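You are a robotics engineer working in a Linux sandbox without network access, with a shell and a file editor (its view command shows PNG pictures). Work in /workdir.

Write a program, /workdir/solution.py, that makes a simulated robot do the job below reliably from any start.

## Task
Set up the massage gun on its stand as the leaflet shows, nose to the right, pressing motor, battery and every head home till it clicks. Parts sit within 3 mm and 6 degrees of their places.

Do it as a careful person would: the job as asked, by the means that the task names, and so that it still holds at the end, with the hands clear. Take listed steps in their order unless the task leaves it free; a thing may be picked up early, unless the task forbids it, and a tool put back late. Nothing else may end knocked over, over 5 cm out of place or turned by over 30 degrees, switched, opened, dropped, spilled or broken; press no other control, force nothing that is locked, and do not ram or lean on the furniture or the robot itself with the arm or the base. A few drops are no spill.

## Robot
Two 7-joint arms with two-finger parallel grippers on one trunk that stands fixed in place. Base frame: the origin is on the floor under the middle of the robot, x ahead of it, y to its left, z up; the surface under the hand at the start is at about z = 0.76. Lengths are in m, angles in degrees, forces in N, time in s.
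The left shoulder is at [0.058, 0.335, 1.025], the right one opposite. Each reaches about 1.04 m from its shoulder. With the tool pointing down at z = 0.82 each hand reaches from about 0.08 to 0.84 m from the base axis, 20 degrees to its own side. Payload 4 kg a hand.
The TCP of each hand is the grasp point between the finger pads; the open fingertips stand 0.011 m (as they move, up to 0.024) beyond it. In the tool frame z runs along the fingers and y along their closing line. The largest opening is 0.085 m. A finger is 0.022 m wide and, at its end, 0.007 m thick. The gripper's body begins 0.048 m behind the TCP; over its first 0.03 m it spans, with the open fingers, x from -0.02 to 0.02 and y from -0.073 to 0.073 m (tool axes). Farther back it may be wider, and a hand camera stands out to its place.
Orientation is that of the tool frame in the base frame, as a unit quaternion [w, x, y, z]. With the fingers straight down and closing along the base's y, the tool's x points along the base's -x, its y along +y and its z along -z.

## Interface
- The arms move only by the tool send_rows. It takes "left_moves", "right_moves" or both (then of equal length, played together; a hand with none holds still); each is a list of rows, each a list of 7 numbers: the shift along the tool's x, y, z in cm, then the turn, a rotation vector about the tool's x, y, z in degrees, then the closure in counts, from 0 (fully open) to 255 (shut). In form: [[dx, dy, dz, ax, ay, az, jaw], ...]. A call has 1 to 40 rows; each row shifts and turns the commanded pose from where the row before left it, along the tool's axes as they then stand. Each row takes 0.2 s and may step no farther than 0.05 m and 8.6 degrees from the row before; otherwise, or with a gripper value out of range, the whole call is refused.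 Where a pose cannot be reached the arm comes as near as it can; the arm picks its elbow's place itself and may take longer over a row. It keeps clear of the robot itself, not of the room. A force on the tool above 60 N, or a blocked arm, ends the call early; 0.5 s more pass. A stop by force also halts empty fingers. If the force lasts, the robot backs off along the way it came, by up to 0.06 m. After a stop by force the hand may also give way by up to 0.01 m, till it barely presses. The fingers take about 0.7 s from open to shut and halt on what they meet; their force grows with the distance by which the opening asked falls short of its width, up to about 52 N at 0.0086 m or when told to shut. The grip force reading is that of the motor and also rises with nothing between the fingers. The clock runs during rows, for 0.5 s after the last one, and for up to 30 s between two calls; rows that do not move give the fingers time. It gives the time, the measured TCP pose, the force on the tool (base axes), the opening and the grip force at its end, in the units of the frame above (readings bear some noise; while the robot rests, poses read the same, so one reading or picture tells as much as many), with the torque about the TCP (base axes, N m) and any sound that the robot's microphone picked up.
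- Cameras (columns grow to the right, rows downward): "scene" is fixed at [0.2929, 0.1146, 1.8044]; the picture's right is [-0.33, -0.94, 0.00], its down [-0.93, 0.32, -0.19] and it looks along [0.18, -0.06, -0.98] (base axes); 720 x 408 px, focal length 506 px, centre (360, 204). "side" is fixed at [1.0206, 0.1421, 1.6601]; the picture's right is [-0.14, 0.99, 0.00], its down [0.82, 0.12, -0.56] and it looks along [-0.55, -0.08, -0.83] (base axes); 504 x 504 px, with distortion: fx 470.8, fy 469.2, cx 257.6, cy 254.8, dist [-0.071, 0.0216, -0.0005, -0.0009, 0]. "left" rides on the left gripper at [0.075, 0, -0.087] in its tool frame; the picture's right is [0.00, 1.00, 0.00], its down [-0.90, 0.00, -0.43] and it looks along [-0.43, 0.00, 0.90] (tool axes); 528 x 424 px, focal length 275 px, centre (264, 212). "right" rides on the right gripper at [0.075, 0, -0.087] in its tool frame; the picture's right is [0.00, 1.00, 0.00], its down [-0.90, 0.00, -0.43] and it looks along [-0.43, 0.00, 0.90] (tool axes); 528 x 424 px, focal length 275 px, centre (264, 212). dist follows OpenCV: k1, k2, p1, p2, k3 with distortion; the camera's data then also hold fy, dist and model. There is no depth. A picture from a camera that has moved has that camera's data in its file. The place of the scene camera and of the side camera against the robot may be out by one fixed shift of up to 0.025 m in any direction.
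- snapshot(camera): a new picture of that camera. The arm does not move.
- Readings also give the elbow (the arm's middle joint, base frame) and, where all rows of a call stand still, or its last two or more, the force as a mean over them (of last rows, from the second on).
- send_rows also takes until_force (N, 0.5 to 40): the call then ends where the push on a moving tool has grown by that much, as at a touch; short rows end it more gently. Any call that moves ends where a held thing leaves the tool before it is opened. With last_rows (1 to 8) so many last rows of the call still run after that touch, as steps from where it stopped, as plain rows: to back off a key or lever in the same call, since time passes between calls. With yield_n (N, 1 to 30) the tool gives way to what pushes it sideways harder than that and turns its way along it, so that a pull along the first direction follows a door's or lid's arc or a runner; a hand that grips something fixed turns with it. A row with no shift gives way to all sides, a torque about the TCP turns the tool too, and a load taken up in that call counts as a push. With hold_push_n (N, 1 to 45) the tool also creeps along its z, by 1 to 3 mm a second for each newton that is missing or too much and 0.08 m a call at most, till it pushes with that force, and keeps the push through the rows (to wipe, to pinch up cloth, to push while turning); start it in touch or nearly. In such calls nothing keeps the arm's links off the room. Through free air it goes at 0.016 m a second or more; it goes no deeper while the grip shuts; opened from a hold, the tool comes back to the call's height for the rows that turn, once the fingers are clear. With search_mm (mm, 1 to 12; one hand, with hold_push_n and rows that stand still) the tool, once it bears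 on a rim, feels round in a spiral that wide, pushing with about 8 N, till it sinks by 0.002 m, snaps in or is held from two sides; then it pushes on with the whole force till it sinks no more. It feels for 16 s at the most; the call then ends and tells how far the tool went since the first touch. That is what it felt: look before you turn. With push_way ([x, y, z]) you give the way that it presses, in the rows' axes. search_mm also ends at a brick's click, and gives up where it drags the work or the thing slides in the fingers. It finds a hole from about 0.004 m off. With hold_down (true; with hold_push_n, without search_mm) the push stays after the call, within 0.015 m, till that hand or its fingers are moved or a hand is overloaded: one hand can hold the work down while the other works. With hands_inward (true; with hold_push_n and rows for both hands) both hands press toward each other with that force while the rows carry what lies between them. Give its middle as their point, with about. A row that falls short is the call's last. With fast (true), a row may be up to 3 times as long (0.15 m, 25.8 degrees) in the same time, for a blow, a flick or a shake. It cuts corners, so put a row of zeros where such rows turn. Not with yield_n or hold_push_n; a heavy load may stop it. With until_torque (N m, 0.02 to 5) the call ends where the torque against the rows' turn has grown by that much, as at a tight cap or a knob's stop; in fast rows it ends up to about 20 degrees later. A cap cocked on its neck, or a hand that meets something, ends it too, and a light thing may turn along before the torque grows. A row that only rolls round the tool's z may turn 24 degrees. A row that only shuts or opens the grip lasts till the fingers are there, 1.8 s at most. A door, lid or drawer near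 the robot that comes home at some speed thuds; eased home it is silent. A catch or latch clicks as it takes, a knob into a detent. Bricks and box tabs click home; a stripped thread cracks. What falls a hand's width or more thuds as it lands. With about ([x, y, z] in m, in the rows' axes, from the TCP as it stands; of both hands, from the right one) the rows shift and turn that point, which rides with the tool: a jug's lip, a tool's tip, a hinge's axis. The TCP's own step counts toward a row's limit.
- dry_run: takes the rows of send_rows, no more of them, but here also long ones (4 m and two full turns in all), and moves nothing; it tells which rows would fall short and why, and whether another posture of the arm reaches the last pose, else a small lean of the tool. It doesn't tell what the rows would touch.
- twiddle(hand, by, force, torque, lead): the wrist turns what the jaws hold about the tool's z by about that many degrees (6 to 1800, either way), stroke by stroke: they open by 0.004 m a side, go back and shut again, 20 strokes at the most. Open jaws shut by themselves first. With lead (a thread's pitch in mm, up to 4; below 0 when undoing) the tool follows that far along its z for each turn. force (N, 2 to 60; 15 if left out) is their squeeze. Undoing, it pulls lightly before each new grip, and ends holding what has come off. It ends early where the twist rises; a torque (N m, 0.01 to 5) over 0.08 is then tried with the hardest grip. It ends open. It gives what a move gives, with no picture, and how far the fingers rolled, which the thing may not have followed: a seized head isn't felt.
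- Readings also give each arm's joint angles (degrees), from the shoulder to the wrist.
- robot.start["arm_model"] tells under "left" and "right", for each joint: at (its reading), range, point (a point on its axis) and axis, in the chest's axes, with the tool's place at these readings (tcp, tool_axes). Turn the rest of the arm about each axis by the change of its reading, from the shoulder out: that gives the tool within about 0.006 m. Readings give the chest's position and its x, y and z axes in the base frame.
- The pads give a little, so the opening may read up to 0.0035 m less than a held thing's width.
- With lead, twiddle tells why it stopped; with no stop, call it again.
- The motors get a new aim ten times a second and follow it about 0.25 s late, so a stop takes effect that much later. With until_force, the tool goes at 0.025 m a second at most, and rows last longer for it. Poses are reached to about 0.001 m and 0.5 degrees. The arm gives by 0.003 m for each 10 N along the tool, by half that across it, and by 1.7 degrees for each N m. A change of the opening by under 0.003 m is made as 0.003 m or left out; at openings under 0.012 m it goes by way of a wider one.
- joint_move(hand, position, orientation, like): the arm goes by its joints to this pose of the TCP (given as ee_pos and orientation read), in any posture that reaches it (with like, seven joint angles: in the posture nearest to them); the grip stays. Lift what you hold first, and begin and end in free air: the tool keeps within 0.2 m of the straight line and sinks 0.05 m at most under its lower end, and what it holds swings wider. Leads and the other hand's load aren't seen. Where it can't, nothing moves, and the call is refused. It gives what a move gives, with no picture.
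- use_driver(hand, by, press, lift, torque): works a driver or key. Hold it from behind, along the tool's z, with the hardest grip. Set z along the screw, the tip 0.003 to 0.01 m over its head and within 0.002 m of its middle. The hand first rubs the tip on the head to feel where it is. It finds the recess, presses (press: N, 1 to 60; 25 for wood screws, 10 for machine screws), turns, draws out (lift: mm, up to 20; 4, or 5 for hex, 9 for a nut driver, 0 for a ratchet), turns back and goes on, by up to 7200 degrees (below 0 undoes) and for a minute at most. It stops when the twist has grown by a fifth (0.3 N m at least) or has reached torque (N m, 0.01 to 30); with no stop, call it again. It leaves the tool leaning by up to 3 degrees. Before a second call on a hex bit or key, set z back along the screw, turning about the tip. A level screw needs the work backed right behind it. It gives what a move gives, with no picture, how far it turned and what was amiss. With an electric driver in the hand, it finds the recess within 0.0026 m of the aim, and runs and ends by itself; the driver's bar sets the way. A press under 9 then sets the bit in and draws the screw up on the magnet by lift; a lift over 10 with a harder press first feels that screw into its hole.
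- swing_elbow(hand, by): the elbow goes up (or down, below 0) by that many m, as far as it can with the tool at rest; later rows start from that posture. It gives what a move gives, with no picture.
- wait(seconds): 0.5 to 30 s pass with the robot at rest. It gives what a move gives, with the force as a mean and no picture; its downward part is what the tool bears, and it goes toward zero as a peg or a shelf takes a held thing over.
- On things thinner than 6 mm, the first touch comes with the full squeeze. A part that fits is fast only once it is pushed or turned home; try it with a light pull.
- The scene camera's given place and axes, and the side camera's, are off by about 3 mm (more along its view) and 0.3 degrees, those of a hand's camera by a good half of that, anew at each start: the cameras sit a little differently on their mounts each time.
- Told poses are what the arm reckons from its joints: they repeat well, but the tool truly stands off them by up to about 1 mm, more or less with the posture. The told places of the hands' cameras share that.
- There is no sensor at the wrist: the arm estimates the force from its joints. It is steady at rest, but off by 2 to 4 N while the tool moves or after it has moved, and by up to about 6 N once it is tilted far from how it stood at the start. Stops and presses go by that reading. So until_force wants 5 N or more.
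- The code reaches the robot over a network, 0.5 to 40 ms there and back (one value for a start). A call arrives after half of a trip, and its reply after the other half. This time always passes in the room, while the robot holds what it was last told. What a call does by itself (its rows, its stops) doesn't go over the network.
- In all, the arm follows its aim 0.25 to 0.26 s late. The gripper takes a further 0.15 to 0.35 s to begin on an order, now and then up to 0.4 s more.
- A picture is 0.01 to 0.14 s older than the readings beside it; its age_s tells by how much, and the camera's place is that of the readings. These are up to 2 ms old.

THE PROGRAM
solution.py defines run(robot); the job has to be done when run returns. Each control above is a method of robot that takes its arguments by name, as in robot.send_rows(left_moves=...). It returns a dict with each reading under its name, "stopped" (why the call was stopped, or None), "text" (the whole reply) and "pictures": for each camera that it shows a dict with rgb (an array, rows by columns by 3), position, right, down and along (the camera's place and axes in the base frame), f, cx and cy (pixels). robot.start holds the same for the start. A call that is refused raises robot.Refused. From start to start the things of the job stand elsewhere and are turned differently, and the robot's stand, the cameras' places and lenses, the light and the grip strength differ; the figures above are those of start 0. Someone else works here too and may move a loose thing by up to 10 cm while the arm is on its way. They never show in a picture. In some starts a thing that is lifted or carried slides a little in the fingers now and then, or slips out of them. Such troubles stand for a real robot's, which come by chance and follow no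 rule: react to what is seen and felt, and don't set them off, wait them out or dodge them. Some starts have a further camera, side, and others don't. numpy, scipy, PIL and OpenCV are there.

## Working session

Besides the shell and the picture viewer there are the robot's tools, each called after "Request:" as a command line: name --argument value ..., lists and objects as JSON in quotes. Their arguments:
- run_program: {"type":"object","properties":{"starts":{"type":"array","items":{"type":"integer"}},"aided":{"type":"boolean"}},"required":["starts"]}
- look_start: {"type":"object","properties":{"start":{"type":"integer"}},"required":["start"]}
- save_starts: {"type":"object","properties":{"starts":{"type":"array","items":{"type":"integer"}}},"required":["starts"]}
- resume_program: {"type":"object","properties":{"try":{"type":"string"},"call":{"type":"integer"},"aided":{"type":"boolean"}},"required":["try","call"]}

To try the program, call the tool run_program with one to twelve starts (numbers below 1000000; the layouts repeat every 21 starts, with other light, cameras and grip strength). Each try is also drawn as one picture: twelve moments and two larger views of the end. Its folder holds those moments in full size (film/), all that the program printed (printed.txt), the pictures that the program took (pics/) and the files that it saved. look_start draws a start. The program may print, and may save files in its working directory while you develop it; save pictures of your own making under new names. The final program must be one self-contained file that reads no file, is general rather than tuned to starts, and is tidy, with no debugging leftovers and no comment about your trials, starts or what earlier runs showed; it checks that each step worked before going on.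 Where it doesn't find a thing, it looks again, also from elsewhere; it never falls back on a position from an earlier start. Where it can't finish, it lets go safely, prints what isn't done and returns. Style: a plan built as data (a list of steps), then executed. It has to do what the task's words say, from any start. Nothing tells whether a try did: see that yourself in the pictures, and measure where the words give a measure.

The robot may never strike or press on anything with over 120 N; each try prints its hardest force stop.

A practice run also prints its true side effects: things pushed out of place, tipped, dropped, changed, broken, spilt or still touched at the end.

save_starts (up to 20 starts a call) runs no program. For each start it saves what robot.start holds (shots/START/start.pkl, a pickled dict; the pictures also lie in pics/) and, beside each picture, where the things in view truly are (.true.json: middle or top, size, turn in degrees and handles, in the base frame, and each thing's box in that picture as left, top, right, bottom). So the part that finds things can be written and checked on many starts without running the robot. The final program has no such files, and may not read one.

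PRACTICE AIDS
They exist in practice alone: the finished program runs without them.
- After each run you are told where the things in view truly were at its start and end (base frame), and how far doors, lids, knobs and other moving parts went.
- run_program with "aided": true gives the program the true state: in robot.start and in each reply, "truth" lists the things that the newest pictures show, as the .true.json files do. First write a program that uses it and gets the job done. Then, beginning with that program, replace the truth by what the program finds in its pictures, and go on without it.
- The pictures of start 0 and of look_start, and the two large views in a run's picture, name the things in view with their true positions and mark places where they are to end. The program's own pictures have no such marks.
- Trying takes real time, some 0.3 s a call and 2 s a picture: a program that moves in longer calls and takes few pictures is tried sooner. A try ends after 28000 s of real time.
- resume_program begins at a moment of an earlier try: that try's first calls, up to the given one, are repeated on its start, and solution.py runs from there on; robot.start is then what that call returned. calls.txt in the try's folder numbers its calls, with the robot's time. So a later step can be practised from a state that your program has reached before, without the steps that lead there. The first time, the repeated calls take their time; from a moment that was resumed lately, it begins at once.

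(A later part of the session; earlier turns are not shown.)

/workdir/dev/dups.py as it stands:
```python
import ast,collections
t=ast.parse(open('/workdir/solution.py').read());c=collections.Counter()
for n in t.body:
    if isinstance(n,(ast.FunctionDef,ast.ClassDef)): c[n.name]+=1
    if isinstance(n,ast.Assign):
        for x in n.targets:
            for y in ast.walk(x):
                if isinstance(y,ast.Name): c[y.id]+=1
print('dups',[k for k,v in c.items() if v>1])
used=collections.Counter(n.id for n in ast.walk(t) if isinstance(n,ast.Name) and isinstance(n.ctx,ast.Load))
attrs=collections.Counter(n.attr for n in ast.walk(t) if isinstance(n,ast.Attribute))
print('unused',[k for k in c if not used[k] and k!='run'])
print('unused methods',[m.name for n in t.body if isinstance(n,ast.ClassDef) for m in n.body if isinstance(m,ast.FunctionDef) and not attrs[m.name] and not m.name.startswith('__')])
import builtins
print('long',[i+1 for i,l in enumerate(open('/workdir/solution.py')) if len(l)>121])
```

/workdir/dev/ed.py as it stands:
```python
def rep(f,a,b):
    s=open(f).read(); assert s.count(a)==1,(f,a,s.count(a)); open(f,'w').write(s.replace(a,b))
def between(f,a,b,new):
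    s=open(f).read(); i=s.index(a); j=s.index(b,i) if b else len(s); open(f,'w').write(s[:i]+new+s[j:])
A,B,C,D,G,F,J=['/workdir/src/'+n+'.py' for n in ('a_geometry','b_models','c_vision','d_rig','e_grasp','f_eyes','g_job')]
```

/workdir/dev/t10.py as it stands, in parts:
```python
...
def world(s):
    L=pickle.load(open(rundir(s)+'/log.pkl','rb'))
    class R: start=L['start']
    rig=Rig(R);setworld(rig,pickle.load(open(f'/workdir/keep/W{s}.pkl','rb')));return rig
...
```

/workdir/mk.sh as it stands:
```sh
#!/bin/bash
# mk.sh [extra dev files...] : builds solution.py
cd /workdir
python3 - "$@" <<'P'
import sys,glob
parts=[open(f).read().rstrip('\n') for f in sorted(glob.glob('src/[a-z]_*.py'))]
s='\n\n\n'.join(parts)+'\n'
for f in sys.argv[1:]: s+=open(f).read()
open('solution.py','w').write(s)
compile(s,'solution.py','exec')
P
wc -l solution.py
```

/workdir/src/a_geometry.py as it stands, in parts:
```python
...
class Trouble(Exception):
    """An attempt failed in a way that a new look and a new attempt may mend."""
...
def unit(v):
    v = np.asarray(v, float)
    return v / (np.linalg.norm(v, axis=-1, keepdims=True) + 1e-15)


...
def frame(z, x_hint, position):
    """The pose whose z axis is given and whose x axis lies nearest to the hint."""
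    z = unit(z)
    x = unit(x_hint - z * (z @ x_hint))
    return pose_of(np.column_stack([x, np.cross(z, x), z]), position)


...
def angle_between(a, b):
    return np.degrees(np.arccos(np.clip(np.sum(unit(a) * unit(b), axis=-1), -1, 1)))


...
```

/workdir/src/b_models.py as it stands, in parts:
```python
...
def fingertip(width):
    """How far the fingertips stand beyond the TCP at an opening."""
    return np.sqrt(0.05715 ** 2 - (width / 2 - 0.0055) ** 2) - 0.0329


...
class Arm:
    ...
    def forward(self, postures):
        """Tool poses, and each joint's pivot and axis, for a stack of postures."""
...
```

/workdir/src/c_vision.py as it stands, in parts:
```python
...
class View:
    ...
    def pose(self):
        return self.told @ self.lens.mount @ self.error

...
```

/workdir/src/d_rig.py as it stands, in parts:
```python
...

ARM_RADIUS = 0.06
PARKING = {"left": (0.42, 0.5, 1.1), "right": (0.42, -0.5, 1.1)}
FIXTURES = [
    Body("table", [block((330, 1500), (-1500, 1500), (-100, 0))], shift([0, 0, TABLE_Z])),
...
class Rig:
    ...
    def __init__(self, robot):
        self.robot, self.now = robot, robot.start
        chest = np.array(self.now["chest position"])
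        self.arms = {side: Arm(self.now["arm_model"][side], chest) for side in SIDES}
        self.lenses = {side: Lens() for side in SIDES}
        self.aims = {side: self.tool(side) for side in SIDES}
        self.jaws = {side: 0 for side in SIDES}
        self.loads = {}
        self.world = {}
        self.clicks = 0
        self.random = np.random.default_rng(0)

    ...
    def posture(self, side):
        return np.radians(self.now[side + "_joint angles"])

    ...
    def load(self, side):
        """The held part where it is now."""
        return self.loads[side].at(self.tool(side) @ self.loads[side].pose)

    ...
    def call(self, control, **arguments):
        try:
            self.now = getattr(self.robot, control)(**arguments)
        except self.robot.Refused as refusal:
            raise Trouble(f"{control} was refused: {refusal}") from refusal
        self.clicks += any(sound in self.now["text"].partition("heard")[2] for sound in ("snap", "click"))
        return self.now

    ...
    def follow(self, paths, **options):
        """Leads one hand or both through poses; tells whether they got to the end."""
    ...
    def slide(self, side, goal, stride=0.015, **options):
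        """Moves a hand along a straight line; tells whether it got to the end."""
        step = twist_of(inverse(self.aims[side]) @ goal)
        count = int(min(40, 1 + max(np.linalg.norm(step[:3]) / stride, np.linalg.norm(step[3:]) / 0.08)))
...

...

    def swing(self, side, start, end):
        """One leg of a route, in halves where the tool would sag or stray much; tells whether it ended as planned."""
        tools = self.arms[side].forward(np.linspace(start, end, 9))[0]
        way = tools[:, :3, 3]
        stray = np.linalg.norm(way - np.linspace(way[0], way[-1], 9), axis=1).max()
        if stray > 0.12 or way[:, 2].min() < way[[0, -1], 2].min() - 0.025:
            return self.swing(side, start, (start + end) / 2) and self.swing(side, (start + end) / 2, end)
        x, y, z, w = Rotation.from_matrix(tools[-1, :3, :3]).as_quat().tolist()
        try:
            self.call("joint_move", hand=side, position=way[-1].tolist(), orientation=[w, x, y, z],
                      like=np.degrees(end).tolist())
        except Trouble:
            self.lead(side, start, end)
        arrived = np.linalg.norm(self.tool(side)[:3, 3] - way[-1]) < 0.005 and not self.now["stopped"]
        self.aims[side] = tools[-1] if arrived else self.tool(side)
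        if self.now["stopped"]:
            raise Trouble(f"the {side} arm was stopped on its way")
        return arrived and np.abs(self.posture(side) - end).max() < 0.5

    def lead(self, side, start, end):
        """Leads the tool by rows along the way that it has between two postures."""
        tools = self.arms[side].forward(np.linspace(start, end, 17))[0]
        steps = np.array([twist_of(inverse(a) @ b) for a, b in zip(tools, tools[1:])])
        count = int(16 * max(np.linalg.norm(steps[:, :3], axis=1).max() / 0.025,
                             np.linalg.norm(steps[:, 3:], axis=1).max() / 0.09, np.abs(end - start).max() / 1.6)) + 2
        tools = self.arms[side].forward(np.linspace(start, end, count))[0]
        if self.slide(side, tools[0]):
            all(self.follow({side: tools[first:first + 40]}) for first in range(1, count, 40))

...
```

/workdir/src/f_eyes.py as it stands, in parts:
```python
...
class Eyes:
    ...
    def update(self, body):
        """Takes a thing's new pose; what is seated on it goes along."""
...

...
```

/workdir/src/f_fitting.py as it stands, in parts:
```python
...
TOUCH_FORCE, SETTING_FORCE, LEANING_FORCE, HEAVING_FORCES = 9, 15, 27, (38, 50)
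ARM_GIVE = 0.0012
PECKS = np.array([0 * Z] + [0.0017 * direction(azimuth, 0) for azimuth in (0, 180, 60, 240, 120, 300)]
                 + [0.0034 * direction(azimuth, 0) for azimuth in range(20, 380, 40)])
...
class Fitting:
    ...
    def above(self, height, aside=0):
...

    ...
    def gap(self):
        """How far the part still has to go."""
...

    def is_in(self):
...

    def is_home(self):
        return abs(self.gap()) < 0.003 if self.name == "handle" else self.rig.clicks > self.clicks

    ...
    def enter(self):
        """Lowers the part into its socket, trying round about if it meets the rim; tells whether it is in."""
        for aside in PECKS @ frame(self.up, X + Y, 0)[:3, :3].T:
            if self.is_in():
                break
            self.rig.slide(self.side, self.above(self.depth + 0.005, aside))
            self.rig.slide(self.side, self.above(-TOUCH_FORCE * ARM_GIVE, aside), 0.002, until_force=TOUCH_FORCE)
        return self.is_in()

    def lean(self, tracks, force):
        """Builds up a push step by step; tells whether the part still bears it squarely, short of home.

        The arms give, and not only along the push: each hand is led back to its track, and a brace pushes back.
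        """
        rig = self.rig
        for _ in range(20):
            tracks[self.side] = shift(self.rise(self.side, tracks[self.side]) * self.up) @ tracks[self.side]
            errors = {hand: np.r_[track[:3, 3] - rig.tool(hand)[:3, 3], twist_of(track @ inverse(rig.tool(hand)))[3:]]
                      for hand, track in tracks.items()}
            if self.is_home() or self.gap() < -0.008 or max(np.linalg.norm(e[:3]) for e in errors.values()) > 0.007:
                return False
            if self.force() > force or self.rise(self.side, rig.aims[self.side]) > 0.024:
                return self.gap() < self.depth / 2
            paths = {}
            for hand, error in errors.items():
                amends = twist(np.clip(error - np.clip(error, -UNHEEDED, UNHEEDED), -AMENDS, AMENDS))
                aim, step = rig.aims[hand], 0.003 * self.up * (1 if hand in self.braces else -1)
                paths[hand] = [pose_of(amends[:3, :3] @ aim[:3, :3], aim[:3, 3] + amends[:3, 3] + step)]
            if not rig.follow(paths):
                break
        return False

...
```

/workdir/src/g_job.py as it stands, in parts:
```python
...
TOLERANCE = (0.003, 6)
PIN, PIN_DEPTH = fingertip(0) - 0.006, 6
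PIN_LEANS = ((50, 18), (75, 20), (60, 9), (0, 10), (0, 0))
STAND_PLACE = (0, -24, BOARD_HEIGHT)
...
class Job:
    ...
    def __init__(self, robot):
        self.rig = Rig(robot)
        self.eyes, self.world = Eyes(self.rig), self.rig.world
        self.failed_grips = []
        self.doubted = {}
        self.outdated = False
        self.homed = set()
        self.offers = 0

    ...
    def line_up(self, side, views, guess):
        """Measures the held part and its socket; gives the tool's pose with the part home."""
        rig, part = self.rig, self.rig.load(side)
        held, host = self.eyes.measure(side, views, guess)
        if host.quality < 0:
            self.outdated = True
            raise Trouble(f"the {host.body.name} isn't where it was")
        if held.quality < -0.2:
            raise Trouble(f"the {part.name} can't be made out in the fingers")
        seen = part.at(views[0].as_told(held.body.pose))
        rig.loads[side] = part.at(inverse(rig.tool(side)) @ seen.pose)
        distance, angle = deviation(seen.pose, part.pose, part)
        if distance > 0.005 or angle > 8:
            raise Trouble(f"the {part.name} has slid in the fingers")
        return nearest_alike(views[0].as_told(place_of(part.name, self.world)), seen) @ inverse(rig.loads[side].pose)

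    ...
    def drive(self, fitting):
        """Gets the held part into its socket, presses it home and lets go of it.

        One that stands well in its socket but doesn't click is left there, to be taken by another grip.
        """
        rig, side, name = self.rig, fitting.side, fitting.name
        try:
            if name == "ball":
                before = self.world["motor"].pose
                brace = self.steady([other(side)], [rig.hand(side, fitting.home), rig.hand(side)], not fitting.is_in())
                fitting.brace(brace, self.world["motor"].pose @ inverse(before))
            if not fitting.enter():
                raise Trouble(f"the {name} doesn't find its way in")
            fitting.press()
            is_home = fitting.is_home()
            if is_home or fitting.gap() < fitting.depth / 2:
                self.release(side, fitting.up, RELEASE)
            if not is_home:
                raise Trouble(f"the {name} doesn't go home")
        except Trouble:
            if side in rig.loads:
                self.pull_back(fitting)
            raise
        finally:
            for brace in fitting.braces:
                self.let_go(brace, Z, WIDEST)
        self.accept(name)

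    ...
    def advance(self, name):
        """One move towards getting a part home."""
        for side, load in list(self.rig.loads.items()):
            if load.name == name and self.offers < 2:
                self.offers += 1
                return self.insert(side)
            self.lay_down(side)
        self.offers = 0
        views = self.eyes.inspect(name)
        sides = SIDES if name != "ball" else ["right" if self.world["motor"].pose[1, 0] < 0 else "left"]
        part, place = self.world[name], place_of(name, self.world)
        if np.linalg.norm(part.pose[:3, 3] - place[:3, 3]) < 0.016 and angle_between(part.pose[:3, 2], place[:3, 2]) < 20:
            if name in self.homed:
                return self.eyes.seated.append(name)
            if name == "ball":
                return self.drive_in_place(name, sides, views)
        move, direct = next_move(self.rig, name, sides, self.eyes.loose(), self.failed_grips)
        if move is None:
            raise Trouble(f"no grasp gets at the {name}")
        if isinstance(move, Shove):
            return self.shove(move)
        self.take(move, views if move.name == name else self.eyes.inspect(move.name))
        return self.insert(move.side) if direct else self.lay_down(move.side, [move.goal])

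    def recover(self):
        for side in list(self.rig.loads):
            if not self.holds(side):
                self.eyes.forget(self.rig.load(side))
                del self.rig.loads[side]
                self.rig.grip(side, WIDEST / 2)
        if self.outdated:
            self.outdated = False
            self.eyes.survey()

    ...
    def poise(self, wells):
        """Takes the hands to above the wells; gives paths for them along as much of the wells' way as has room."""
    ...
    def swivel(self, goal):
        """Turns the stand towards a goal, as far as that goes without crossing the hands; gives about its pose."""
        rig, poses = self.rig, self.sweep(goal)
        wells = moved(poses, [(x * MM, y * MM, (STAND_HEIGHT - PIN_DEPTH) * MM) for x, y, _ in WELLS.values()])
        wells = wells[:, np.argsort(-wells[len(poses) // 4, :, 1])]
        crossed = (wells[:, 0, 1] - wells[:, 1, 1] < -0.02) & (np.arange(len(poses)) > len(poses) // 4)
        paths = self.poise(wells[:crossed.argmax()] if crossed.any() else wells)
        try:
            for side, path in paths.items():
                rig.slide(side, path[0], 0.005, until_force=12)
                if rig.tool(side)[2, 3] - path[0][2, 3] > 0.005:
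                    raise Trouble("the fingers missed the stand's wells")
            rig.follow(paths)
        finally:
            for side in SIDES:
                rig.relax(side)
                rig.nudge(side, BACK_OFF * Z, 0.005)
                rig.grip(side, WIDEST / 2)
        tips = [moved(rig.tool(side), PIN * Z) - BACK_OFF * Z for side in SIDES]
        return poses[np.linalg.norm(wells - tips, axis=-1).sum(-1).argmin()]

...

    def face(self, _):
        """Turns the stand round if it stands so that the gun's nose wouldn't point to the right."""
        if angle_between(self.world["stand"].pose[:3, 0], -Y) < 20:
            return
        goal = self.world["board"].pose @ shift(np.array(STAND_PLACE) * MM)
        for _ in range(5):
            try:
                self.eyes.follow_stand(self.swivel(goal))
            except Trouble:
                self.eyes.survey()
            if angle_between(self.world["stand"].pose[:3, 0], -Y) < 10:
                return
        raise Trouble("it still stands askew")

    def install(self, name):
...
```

```bash
cd /workdir; sed -n 1,175p src/b_models.py
```

```text
# ------------------------------------------------- the things, sizes in mm

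ALONG_X = turn(Y, 90)
HEADS = {"flat": "blue", "bullet": "red", "fork": "green",
         "wedge": "yellow", "thumb": "orange", "cushion": "white"}
RINGS = {name: (-125 + 50 * i, -35) for i, name in enumerate(HEADS)}
WELLS = {"handle": (-40, 35, 21.3), "battery": (105, 35, 19.3)}
HOLDERS = [(210, 0), (290, 0), (290, -80), (-210, 0), (-290, 0), (-210, 75), (-290, 75)]
PEG = (-264, -78)
STAND_HEIGHT, BOARD_HEIGHT = 32, 14
SHOULDER = 112
NOSE = (80, 0, 40)


def disc(x, y, z, radius, paint):
    return lathe([(radius, z - 0.2), (radius, z)], paint, shift([x, y, 0]))


def stand_solids():
    solids = [block((-151.7, 151.7), (-71.7, 71.7), (0, STAND_HEIGHT), "grey")]
    for name, (x, y) in RINGS.items():
        solids += [disc(x, y, STAND_HEIGHT + 0.2, 18.5, HEADS[name]),
                   disc(x, y, STAND_HEIGHT + 0.4, 8.3, "black")]
    return solids + [disc(x, y, STAND_HEIGHT + 0.2, r, "black") for x, y, r in WELLS.values()]


def board_solids():
    top = (BOARD_HEIGHT, 38)
    return [block((-330, 330), (-110, 110), (0, BOARD_HEIGHT), "wood"),
            block((185, 315), (-18, 18), top, "wood"), block((265, 315), (-98, -62), top, "wood"),
            block((-315, -185), (-18, 18), top, "wood"), block((-315, -185), (57, 93), top, "wood"),
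            lathe([(22, BOARD_HEIGHT), (22, 26)], "wood", shift([*PEG, 0])),
            lathe([(15, 26), (15, 38)], "wood", shift([*PEG, 0]))]


def rounded(levels, paint):
    """A piece with round corners from (half length, half width, corner radius, height) levels."""
    return Solid([(sx * (x - r + r * np.cos(a)), sy * (y - r + r * np.sin(a)), z) for x, y, r, z in levels
                  for sx in (-1, 1) for sy in (-1, 1) for a in np.linspace(0, np.pi / 2, 5)], paint)


def box_solids():
    return [rounded([(116, 78, 26, 0), (127, 89, 28, 160)], "cream"),
            rounded([(136, 98, 36, 160), (136, 98, 36, 177)], "cream"),
            block((-153, 153), (-40, 40), (132, 170))]


def leaflet_solids():
    return [Solid([(x, y, z) for x in (-210, 210) for y, z in ((-96, 0), (0, 265), (96, 0))], "cream")]


def head_solids(name):
    paint = HEADS.get(name, "black")
    stem = [lathe([(6.5, 0), (8, 1.5), (8, 18)], "black"), lathe([(12, 18), (12, 34)], paint)]
    if name == "fork":
        prong = [(6, 46)] + dome(6, 64.6, 6, steps=3)
        yoke = [(15.7, 6.7, 2.5, 34), (17.8, 8.8, 3.5, 36.3), (17.8, 8.8, 3.5, 44.6), (15.7, 6.7, 2.5, 46.8)]
        return stem + [rounded(yoke, paint)] + [lathe(prong, paint, shift([x, 0, 0]), sides=16) for x in (-11.5, 11.5)]
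    if name == "wedge":
        return stem + [rounded([(17, 11.1, 1.5, 35), (17, 3.2, 1.5, 67.2)], paint)]
    profile = {
        "flat": [(12, 34), (18.9, 42), (18.9, 54), (17.4, 55.8)],
        "bullet": [(11, 34), (11, 52.5), (9.9, 60), (6.7, 69), (3.9, 72.5), (0, 73.8)],
        "thumb": [(12, 34), (13.3, 42), (14, 50), (13.4, 57), (10.2, 63.5), (7, 66.5), (0, 68)],
        "cushion": [(18, 33.5)] + dome(18, 58, 6, steps=4),
        "ball": dome(23, 53, 23, -60, 10),
    }[name]
    return stem + [lathe(profile, paint, squash=0.76 if name == "thumb" else 1)]


def motor_solids():
    axis = shift([0, 0, NOSE[2]]) @ ALONG_X
    return [lathe([(20, 0), (20, 24)], "black"),
            lathe([(23.8, -52), (26, -49.8), (26, 30)], "steel", axis), lathe([(26.2, 30), (26.2, 35)], "blue", axis),
            lathe([(26, 35), (26, 42.4), (16, 58.3)], "steel", axis),
            lathe([(13.8, 58.3), (13.8, NOSE[0])], "steel", axis),
            lathe([(8.2, NOSE[0]), (8.2, NOSE[0] + 0.2)], "black", axis)]


def part_solids(name):
    """A part's pieces; z is its axis, with the end that goes in at 0, and x is its wide way."""
    if name == "battery":
        return [lathe([(17, 0), (18.9, 2), (18.9, 50)], "black"), lathe([(18.9, 50), (18.9, 70.5), (17.8, 71.6)], "teal")]
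    if name == "handle":
        return [lathe([(19.3, 0), (20.8, 1.5), (20.8, SHOULDER)], "black"),
                lathe([(15, SHOULDER), (15, 122.6)], "steel"), lathe([(15, 122.6), (13.6, 124)], "silver")]
    return motor_solids() if name == "motor" else head_solids(name)


# A hold is a place for the pads: its pose in the part, the turns about the part's axis and the
# tilts about the closing line at which the jaws can close on it, its width, how unwelcome it is,
# and whether it is firm enough to press the part home with.
Hold = namedtuple("Hold", "pose spins tilts width cost firm")
ANY_WAY, WIDE_WAY, THIN_WAY = tuple(range(0, 360, 15)), (90, 270), (0, 180)


def hold(height, spins, width, cost=0.0, roll=0, tilts=range(-135, 136, 15)):
    return Hold(shift(height * MM * Z) @ turn(X, roll), spins, tilts, width * MM, cost, True)


def by_faces(low, high, cost, spins=ANY_WAY, tilts=(0,)):
    """Holds in which the jaws close along the part's axis."""
    return [hold((low + high) / 2, spins, high - low, cost, roll, tilts)._replace(firm=False) for roll in (90, -90)]


# paint, patch: what marks a part out and where; symmetry: the turn about its axis after which it
# looks the same (0 if it is round); rests: how it lies when it has fallen over.
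Kind = namedtuple("Kind", "paint patch symmetry rests holds")
NECK = [hold(27, ANY_WAY, 24, 0.5), hold(21, ANY_WAY, 24, 0.6), hold(6, ANY_WAY, 16, 1.0)]
PARTS = {
    "battery": Kind("teal", (0, 0, 61), 0, [turn(X, 90)],
                    [hold(56, ANY_WAY, 37.8), hold(44, ANY_WAY, 37.8), hold(30, ANY_WAY, 37.8),
                     hold(14, ANY_WAY, 37.8, 0.4), *by_faces(0, 71.6, 0.6)]),
    "handle": Kind("silver", (0, 0, 121), 0, [turn(X, 90)],
                   [hold(96, ANY_WAY, 41.6), hold(75, ANY_WAY, 41.6), hold(40, ANY_WAY, 41.6, 0.3)]),
    "motor": Kind("silver", (5, 0, 45), 360, [turn(X, 102), turn(X, -102)],
                  [hold(40, THIN_WAY, 52, abs(roll) / 80, roll) for roll in (0, 15, -15, 30, -30, 60, -60, 90, -90)]),
    "ball": Kind("black", (0, 0, 53), 0, [turn(X, 73)], [hold(53, ANY_WAY, 45.6), *NECK]),
    "flat": Kind("blue", (0, 0, 44), 0, [turn(X, 75)],
                 [hold(48, ANY_WAY, 37.8), *NECK, *by_faces(0, 55.8, 0.6)]),
    "bullet": Kind("red", (0, 0, 44), 0, [turn(X, 92)],
                   [hold(46, ANY_WAY, 22), hold(40, ANY_WAY, 24, 0.2), hold(52, ANY_WAY, 22, 0.3),
                    *NECK, *by_faces(0, 73.8, 0.9)]),
    "fork": Kind("green", (0, 0, 42), 180, [turn(X, 100), turn(X, 76)],
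                 [hold(50, WIDE_WAY, 35.6), hold(42, WIDE_WAY, 35.6, 0.1), hold(60, WIDE_WAY, 35, 0.2),
                  hold(46, THIN_WAY, 17.6, 0.4), *NECK, *by_faces(0, 70.6, 1.0, THIN_WAY, (0, 15, -15))]),
    "wedge": Kind("yellow", (0, 0, 44), 180, [turn(X, 103)],
                  [hold(48, WIDE_WAY, 34), hold(56, WIDE_WAY, 34, 0.1), hold(31, THIN_WAY, 24, 0.6), *NECK]),
    "thumb": Kind("orange", (0, 0, 44), 180, [turn(X, 93)],
                  [hold(50, THIN_WAY, 21.3), hold(50, WIDE_WAY, 28, 0.4), *NECK, *by_faces(0, 68, 0.9)]),
    "cushion": Kind("white", (0, 0, 48), 0, [turn(X, 90)], [hold(47, ANY_WAY, 36), *NECK, *by_faces(0, 64, 0.6)]),
}
# What each part goes into or onto, and how deep in mm.
SOCKETS = {"battery": ("stand", 26), "handle": ("stand", 26), "motor": ("handle", 12), "ball": ("motor", 18),
           **{name: ("stand", 18) for name in HEADS}}


def place_of(name, world):
    """The pose in which a part belongs."""
    host, depth = world[SOCKETS[name][0]].pose, SOCKETS[name][1]
    if name == "motor":
        return frame(host[:3, 2], world["stand"].pose[:3, 0], moved(host, SHOULDER * MM * Z))
    if name == "ball":
        return host @ shift((np.array(NOSE) - depth * X) * MM) @ ALONG_X
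    x, y = RINGS[name] if name in RINGS else WELLS[name][:2]
    return host @ shift(np.array([x, y, STAND_HEIGHT - depth]) * MM)


def nearest_alike(goal, part):
    """Of the poses that look the same as the goal, the one nearest to the part's."""
    symmetry = PARTS[part.name].symmetry
    if not symmetry:
        return frame(goal[:3, 2], part.pose[:3, 0], goal[:3, 3])
    return max((goal @ turn(Z, angle) for angle in range(0, 360, symmetry)),
               key=lambda pose: pose[:3, 0] @ part.pose[:3, 0])


# ------------------------------------------------------------- the robot

WIDEST = 0.0852
WIDTH_PER_COUNT = 0.000333
WRIST_TO_TCP = 0.309
CAMERA_MOUNT = frame([-0.4305, 0, 0.9026], Y, [0.075, 0, -0.087])
HAND_SOLIDS = [
    Solid([(x, s * y, z) for x in (-20, 20) for s in (-1, 1) for y, z in ((20, -46), (42, -80), (38, -100))]),
    lathe([(38, -230), (38, -90)], sides=12),
    block((37, 97), (-14, 14), (-116, -82)),
    block((-57, -37), (-22, 22), (-117, -80)),
    block((35, 84), (-50, 50), (-163, -139)),
    lathe([(55, -365), (55, -255), (44, -170)], sides=12),
]
HAND_SKIN = np.vstack([solid.skin(spacing * MM) for solid, spacing
                       in zip(HAND_SOLIDS, (14, 20, 12, 14, 16, 36))])
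```

```bash
cd /workdir; cp -r src src_bak6; cat runs/026_*/notes.txt | grep '   \* ' | sed 's/^\[[0-9]* [0-9]*s\] *//' | sed 's/[0-9.]\+/N/g' | cut -c1-170 | sort | uniq -c | sort -rn | head -30; grep -h '"gun stand"' -A12 shots/*/pics/000_scene.true.json 2>/dev/null | grep -i turned | head -30 | tr '\n' ' '; ls shots/0 shots/0/pics
```

```text
      8 * send_rows N touch
      5 * joint_move  stopped (right hand): the arm was blocked; the commanded pose is now the measured one
      2 * send_rows N  right hand out of reach, approached as far as the arm can: row N (row N: joint N at its end (N is at the shoulder); short by N m and N degrees)
      1 * send_rows N stopped in row N (right hand): the held thing left the tool; the commanded pose is now the measured one
      1 * send_rows   right hand out of reach, approached as far as the arm can: row N (row N: joint N at its end (N is at the shoulder); short by N m and N degrees)
      1 * joint_move  stopped (right hand): the force on the tool passed its limit at N N (the readings are from after the stop); the commanded pose is now the measured on
      1 * joint_move  stopped (right hand): the arm was blocked (hand on something outside); the commanded pose is now the measured one
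shots/0:
pics
start.pkl

shots/0/pics:
000_left.json
000_left.png
000_left.true.json
000_right.json
000_right.png
000_right.true.json
000_scene.json
000_scene.png
000_scene.true.json
000_side.json
000_side.png
000_side.true.json
```

```bash
cd /workdir; python3 - <<'P'
import json,glob
for s in range(21):
    try: T=json.load(open(f'shots/{s}/pics/000_scene.true.json'))
    except Exception as e: print(s,e);continue
    T=T if isinstance(T,list) else T.get('things',T)
    d={t['name']:t for t in T}
    print(s,[ (n,d[n].get('turn',d[n].get('turned'))) for n in ('gun stand','drying board') if n in d], end=' | ')
print(d['gun stand'])
P
```

```text
0 [('gun stand', None), ('drying board', None)] | 1 [('gun stand', None), ('drying board', None)] | 2 [('gun stand', None), ('drying board', None)] | 3 [('gun stand', None), ('drying board', None)] | 4 [('gun stand', None), ('drying board', None)] | 5 [('gun stand', None), ('drying board', None)] | 6 [('gun stand', None)] | 7 [('gun stand', None), ('drying board', None)] | 8 [('gun stand', None)] | 9 [('gun stand', None), ('drying board', None)] | 10 [('gun stand', None), ('drying board', None)] | 11 [('gun stand', None), ('drying board', None)] | 12 [('gun stand', None), ('drying board', None)] | 13 [('gun stand', None), ('drying board', None)] | 14 [('gun stand', None)] | 15 [('gun stand', None), ('drying board', None)] | 16 [('gun stand', None), ('drying board', None)] | 17 [('gun stand', None), ('drying board', None)] | 18 [('gun stand', None), ('drying board', None)] | 19 [('gun stand', None)] | 20 [('gun stand', None)] | {'name': 'gun stand', 'centre': [0.664, -0.059, 0.79], 'size': [0.304, 0.144, 0.032], 'yaw': -93.0, 'tilt': 0, 'foot_top_z': [0.774, 0.806], 'box': [256, 137, 428, 293]}
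```

```bash
cd /workdir; python3 - <<'P'
import json,glob
for s in range(21):
    T=json.load(open(f'shots/{s}/pics/000_scene.true.json'))
    T=T if isinstance(T,list) else T.get('things',T)
    d={t['name']:t for t in T}
    print(s,[d[n].get('yaw') for n in ('gun stand','drying board') if n in d], end=' | ')
P
```

```text
0 [-91.0, -91.0] | 1 [-89.0, -89.0] | 2 [-98.0, -89.0] | 3 [-90.0, -90.0] | 4 [-88.0, -88.0] | 5 [-90.0, -90.0] | 6 [-89.0] | 7 [-90.0, -90.0] | 8 [-88.0] | 9 [-89.0, -89.0] | 10 [106.0, -90.0] | 11 [100.0, -90.0] | 12 [-91.0, -91.0] | 13 [-90.0, -90.0] | 14 [-91.0] | 15 [-90.0, -90.0] | 16 [-90.0, -90.0] | 17 [-91.0, -91.0] | 18 [-92.0, -92.0] | 19 [-91.0] | 20 [-93.0] | # notes (mm unless said)
```

```bash
cd /workdir; python3 - <<'P'
exec(open('dev/ed.py').read())
FI='/workdir/src/f_fitting.py'
between(D,'    def swing(self, side, start, end):','    def lead(','''    def swing(self, side, start, end):
        """One leg of a route, in hops so short that the arm keeps to it; tells whether it ended as planned."""
        stops = np.linspace(start, end, int(np.abs(end - start).max() / LONGEST_HOP) + 2)
        return all(self.hop(side, a, b) for a, b in zip(stops, stops[1:]))

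    def hop(self, side, start, end):
        tool = self.arms[side].forward(end[None])[0][0]
        x, y, z, w = Rotation.from_matrix(tool[:3, :3]).as_quat().tolist()
        try:
            self.call("joint_move", hand=side, position=tool[:3, 3].tolist(), orientation=[w, x, y, z],
                      like=np.degrees(end).tolist())
        except Trouble:
            self.lead(side, start, end)
        stopped = self.now["stopped"]
        arrived = np.linalg.norm(self.tool(side)[:3, 3] - tool[:3, 3]) < 0.005 and not stopped
        self.aims[side] = tool if arrived else self.tool(side)
        if stopped:
            if "left the tool" not in stopped:
                self.outdated = True
                self.lead(side, self.posture(side), start)
            raise Trouble(f"the {side} arm was stopped on its way")
        return arrived and np.abs(self.posture(side) - end).max() < 0.5

''')
rep(D,'ARM_RADIUS = 0.06\n','ARM_RADIUS = 0.06\nLONGEST_HOP = np.radians(24)\n')
rep(D,'        self.world = {}\n','        self.world = {}\n        self.outdated = False\n')
rep(J,'        self.outdated = False\n        self.homed','        self.homed')
rep(J,'            self.outdated = True\n','            rig.outdated = True\n')
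rep(J,'''        if self.outdated:
            self.outdated = False
''','''        if self.rig.outdated:
            self.rig.outdated = False
''')
# handle
rep(FI,'''    def is_home(self):''','''    def stands(self):
        """Whether the part is in so far that it can be let go of."""
        return self.is_in() if self.name == "handle" else self.gap() < self.depth / 2

    def is_home(self):''')
rep(FI,'return self.gap() < self.depth / 2\n            paths','return self.stands()\n            paths')
rep(J,'if is_home or fitting.gap() < fitting.depth / 2:','if is_home or fitting.stands():')
rep(J,'''        if np.linalg.norm(part.pose[:3, 3] - place[:3, 3]) < 0.016 and angle_between(part.pose[:3, 2], place[:3, 2]) < 20:
            if name in self.homed:
                return self.eyes.seated.append(name)
''','''        distance = np.linalg.norm(part.pose[:3, 3] - place[:3, 3])
        if distance < 0.016 and angle_between(part.pose[:3, 2], place[:3, 2]) < 20:
            if name in self.homed or name == "handle" and distance < TOLERANCE[0]:
                return self.eyes.seated.append(name)
''')
# pecks
between(FI,'        for aside in PECKS','        return self.is_in()\n\n    def lean','''        rig = self.rig
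        for aside in PECKS @ frame(self.up, X + Y, 0)[:3, :3].T:
            if self.is_in():
                break
            rig.aims.update({hand: rig.tool(hand) for hand in self.braces})
            goals = {self.side: self.above(self.depth + 0.005, aside), **self.braces}
            rig.follow({hand: between(rig.aims[hand], goal, (1 / 3, 2 / 3, 1)) for hand, goal in goals.items()})
            rig.slide(self.side, self.above(-TOUCH_FORCE * ARM_GIVE, aside), 0.002, until_force=TOUCH_FORCE)
''')
# stand
rep(J,'PIN, PIN_DEPTH = fingertip(0) - 0.006, 6\n','PIN, PIN_DEPTH, PIN_PLAY = fingertip(0) - 0.006, 6, 0.007\n')
rep(J,'''        paths = self.poise(wells[:crossed.argmax()] if crossed.any() else wells)
''','''        pins = wells + np.linspace(0, PIN_PLAY, len(wells))[:, None, None] * unit(np.gradient(wells, axis=0))
        paths = self.poise(pins[:crossed.argmax()] if crossed.any() else pins)
''')
rep(J,'return poses[np.linalg.norm(wells - tips, axis=-1).sum(-1).argmin()]','return poses[np.linalg.norm(pins - tips, axis=-1).sum(-1).argmin()]')
rep(J,'''            if angle_between(self.world["stand"].pose[:3, 0], -Y) < 10:
                return
        raise Trouble("it still stands askew")
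''','''            if angle_between(self.world["stand"].pose[:3, 0], goal[:3, 0]) < 6:
                break
        if not self.faces_front():
            raise Trouble("it still stands askew")
''')
rep(J,'''    def face(self, _):
        """Turns the stand round if it stands so that the gun's nose wouldn't point to the right."""
        if angle_between(self.world["stand"].pose[:3, 0], -Y) < 20:
''','''    def faces_front(self):
        return angle_between(self.world["stand"].pose[:3, 0], -Y) < 20

    def face(self, _):
        """Turns the stand round if it stands so that the gun's nose wouldn't point to the right."""
        if self.faces_front():
''')
P
grep -n 'def unit' -A4 src/a_geometry.py; grep -n 'outdated' src/*.py dev/*.py | cut -c1-140; sed -n 1,40p runs/026_start11/notes.txt | cut -c1-200 | grep -v locate
```

```text
30:def unit(v):
31-    v = np.asarray(v, float)
32-    return v / (np.linalg.norm(v, axis=-1, keepdims=True) + 1e-15)
33-
34-
src/d_rig.py:35:        self.outdated = False
src/d_rig.py:204:                self.outdated = True
src/g_job.py:147:            rig.outdated = True
src/g_job.py:274:        if self.rig.outdated:
src/g_job.py:275:            self.rig.outdated = False
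dev/off.py:64:    j=Job.__new__(Job);j.rig=rig;j.world=rig.world;j.eyes=Eyes(rig);j.failed_grips=[];j.doubted={};j.outdated=False;j.homed=se
[102 230s] follow_stand 45.3mm 68.2deg 153.1 err[-1.5 -1.2 0.2] t0/0 board err[-0.5 -0.5 -0.3] t0/0
[134 302s] follow_stand 11.4mm 8.6deg 97.9 err[-1.4 -2.0 0.2] t0/0 board err[-0.2 -2.5 -0.3] t0/0
[160 366s] follow_stand 19.8mm 14.9deg 16.6 err[-0.2 -1.3 -0.0] t0/0 board err[-1.8 1.1 -0.4] t0/0
[189 431s] follow_stand 7.6mm 6.7deg 11.2 err[-0.4 -1.4 0.1] t0/0 board err[-1.7 -5.4 -0.5] t0/0
[221 505s] follow_stand 15.1mm 10.4deg 11.1 err[-1.0 -1.6 0.1] t0/0 board err[-1.6 -5.5 -0.6] t0/0
[221 505s] !! it still stands askew
[230 520s] next_move battery direct r1.6 p60 z41 w38+20
[240 538s] grasp battery w37.6/38 err[0.2 0.5 -0.0] t90/90
[254 570s] measure battery n2 q0.74 host0.48 chg 1.6mm 0.1deg off[1.5 -1.3 58.7] 0.2deg err[-0.2 0.2 -0.7] t0/0
[259 575s] measure battery n2 q0.72 host0.41 chg 0.6mm 0.7deg off[-0.4 -0.1 34.8] 0.9deg err[-0.8 0.5 -0.7] t1/0
[261 579s] enter battery F3:8.2/[0.4 0.3]/0.2 True
[267 584s] press battery F6:8.2/[0.4 0.3]/0.1 | F10:7.7/[0.3 0.4]/0.2 | F10:4.7/[0.4 0.3]/0.2 | F10:1.4/[0.4 0.3]/0.2 | F13:0.2/[0.2 0.1]/0.2 click | F2:0.2/[0.2 -0.0]/0.2 True
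[270 589s] install DONE battery
```

```bash
cd /workdir; sed -n 48,104p runs/026_start11/calls.txt | cut -c1-150 | awk '{print}' | grep -v 'snapshot\|wait' | head -50; ls runs/026_start11 runs/026_start11/film
```

```text
48 130.8 s send_rows
49 132.1 s send_rows
50 133.6 s send_rows
51 136.7 s send_rows
52 138.0 s send_rows
53 140.8 s joint_move
54 143.4 s joint_move
55 144.7 s joint_move
58 148.0 s joint_move
59 150.1 s joint_move
62 154.0 s joint_move
63 157.4 s joint_move
64 160.8 s joint_move
67 165.8 s joint_move
70 172.3 s joint_move
73 176.8 s joint_move
76 180.9 s joint_move
79 189.7 s joint_move
82 196.4 s joint_move
85 208.9 s joint_move
88 211.0 s joint_move
89 213.2 s joint_move
90 215.4 s joint_move
91 216.3 s joint_move
94 220.0 s joint_move
95 221.7 s joint_move
96 223.6 s joint_move
99 226.8 s joint_move
100 228.8 s joint_move
103 232.2 s joint_move
104 234.0 s send_rows
runs/026_start11:
calls.txt
film
film.png
log.pkl
notes.txt
pics
printed.txt
solution.py

runs/026_start11/film:
00_0s.png
01_35s.png
02_95s.png
03_161s.png
04_232s.png
05_323s.png
06_452s.png
07_622s.png
08_811s.png
09_1002s.png
10_1170s.png
11_1306s.png
```

```bash
cd /workdir; ./mk.sh; python3 dev/dups.py; awk 'length>120{print FILENAME":"FNR": "$0}' src/*.py
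```

```text
2322 solution.py
dups []
unused []
unused methods ['face', 'mend', 'withdraw', 'check']
long [284, 967, 1466, 1471, 1486, 1589, 1769, 1785]
src/b_models.py:83:         return [lathe([(17, 0), (18.9, 2), (18.9, 50)], "black"), lathe([(18.9, 50), (18.9, 70.5), (17.8, 71.6)], "teal")]
src/c_vision.py:460:         if best and best.quality > (CERTAIN if stage not in (as_before, in_holders) or kind.paint not in DULL else FAIR):
src/e_grasp.py:208:         walls = [body for body in self.bodies[1:] if body is not board] + [Body("holders", board.solids[1:], board.pose)]
src/e_grasp.py:213:         offsets.sort(key=lambda offset: 0.15 * np.linalg.norm(offset) - clearance(walls, (points + offset)[None], 0.025)[0])
src/e_grasp.py:228:             room = clearance(self.bodies[1:], spot + np.array([[[0, 0, 0.02]]]) + rim + 0.1 * Z * np.arange(2)[:, None, None],
src/f_eyes.py:39:     give = np.block([[axes, axes @ lever], [np.zeros((3, 3)), axes]]) @ (PINCHED_BALL if part.name == "ball" else PINCHED)
src/f_eyes.py:219:             return best_fit([(guess, scale * play(guess, pads)) for guess in guesses], views, self.others(), rounds, judge)
src/f_eyes.py:235:             held, *hosts = fit([(part, play(part, self.rig.pads(side)) / 2), *guesses], views, self.others(*names), FINE[1:])
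```

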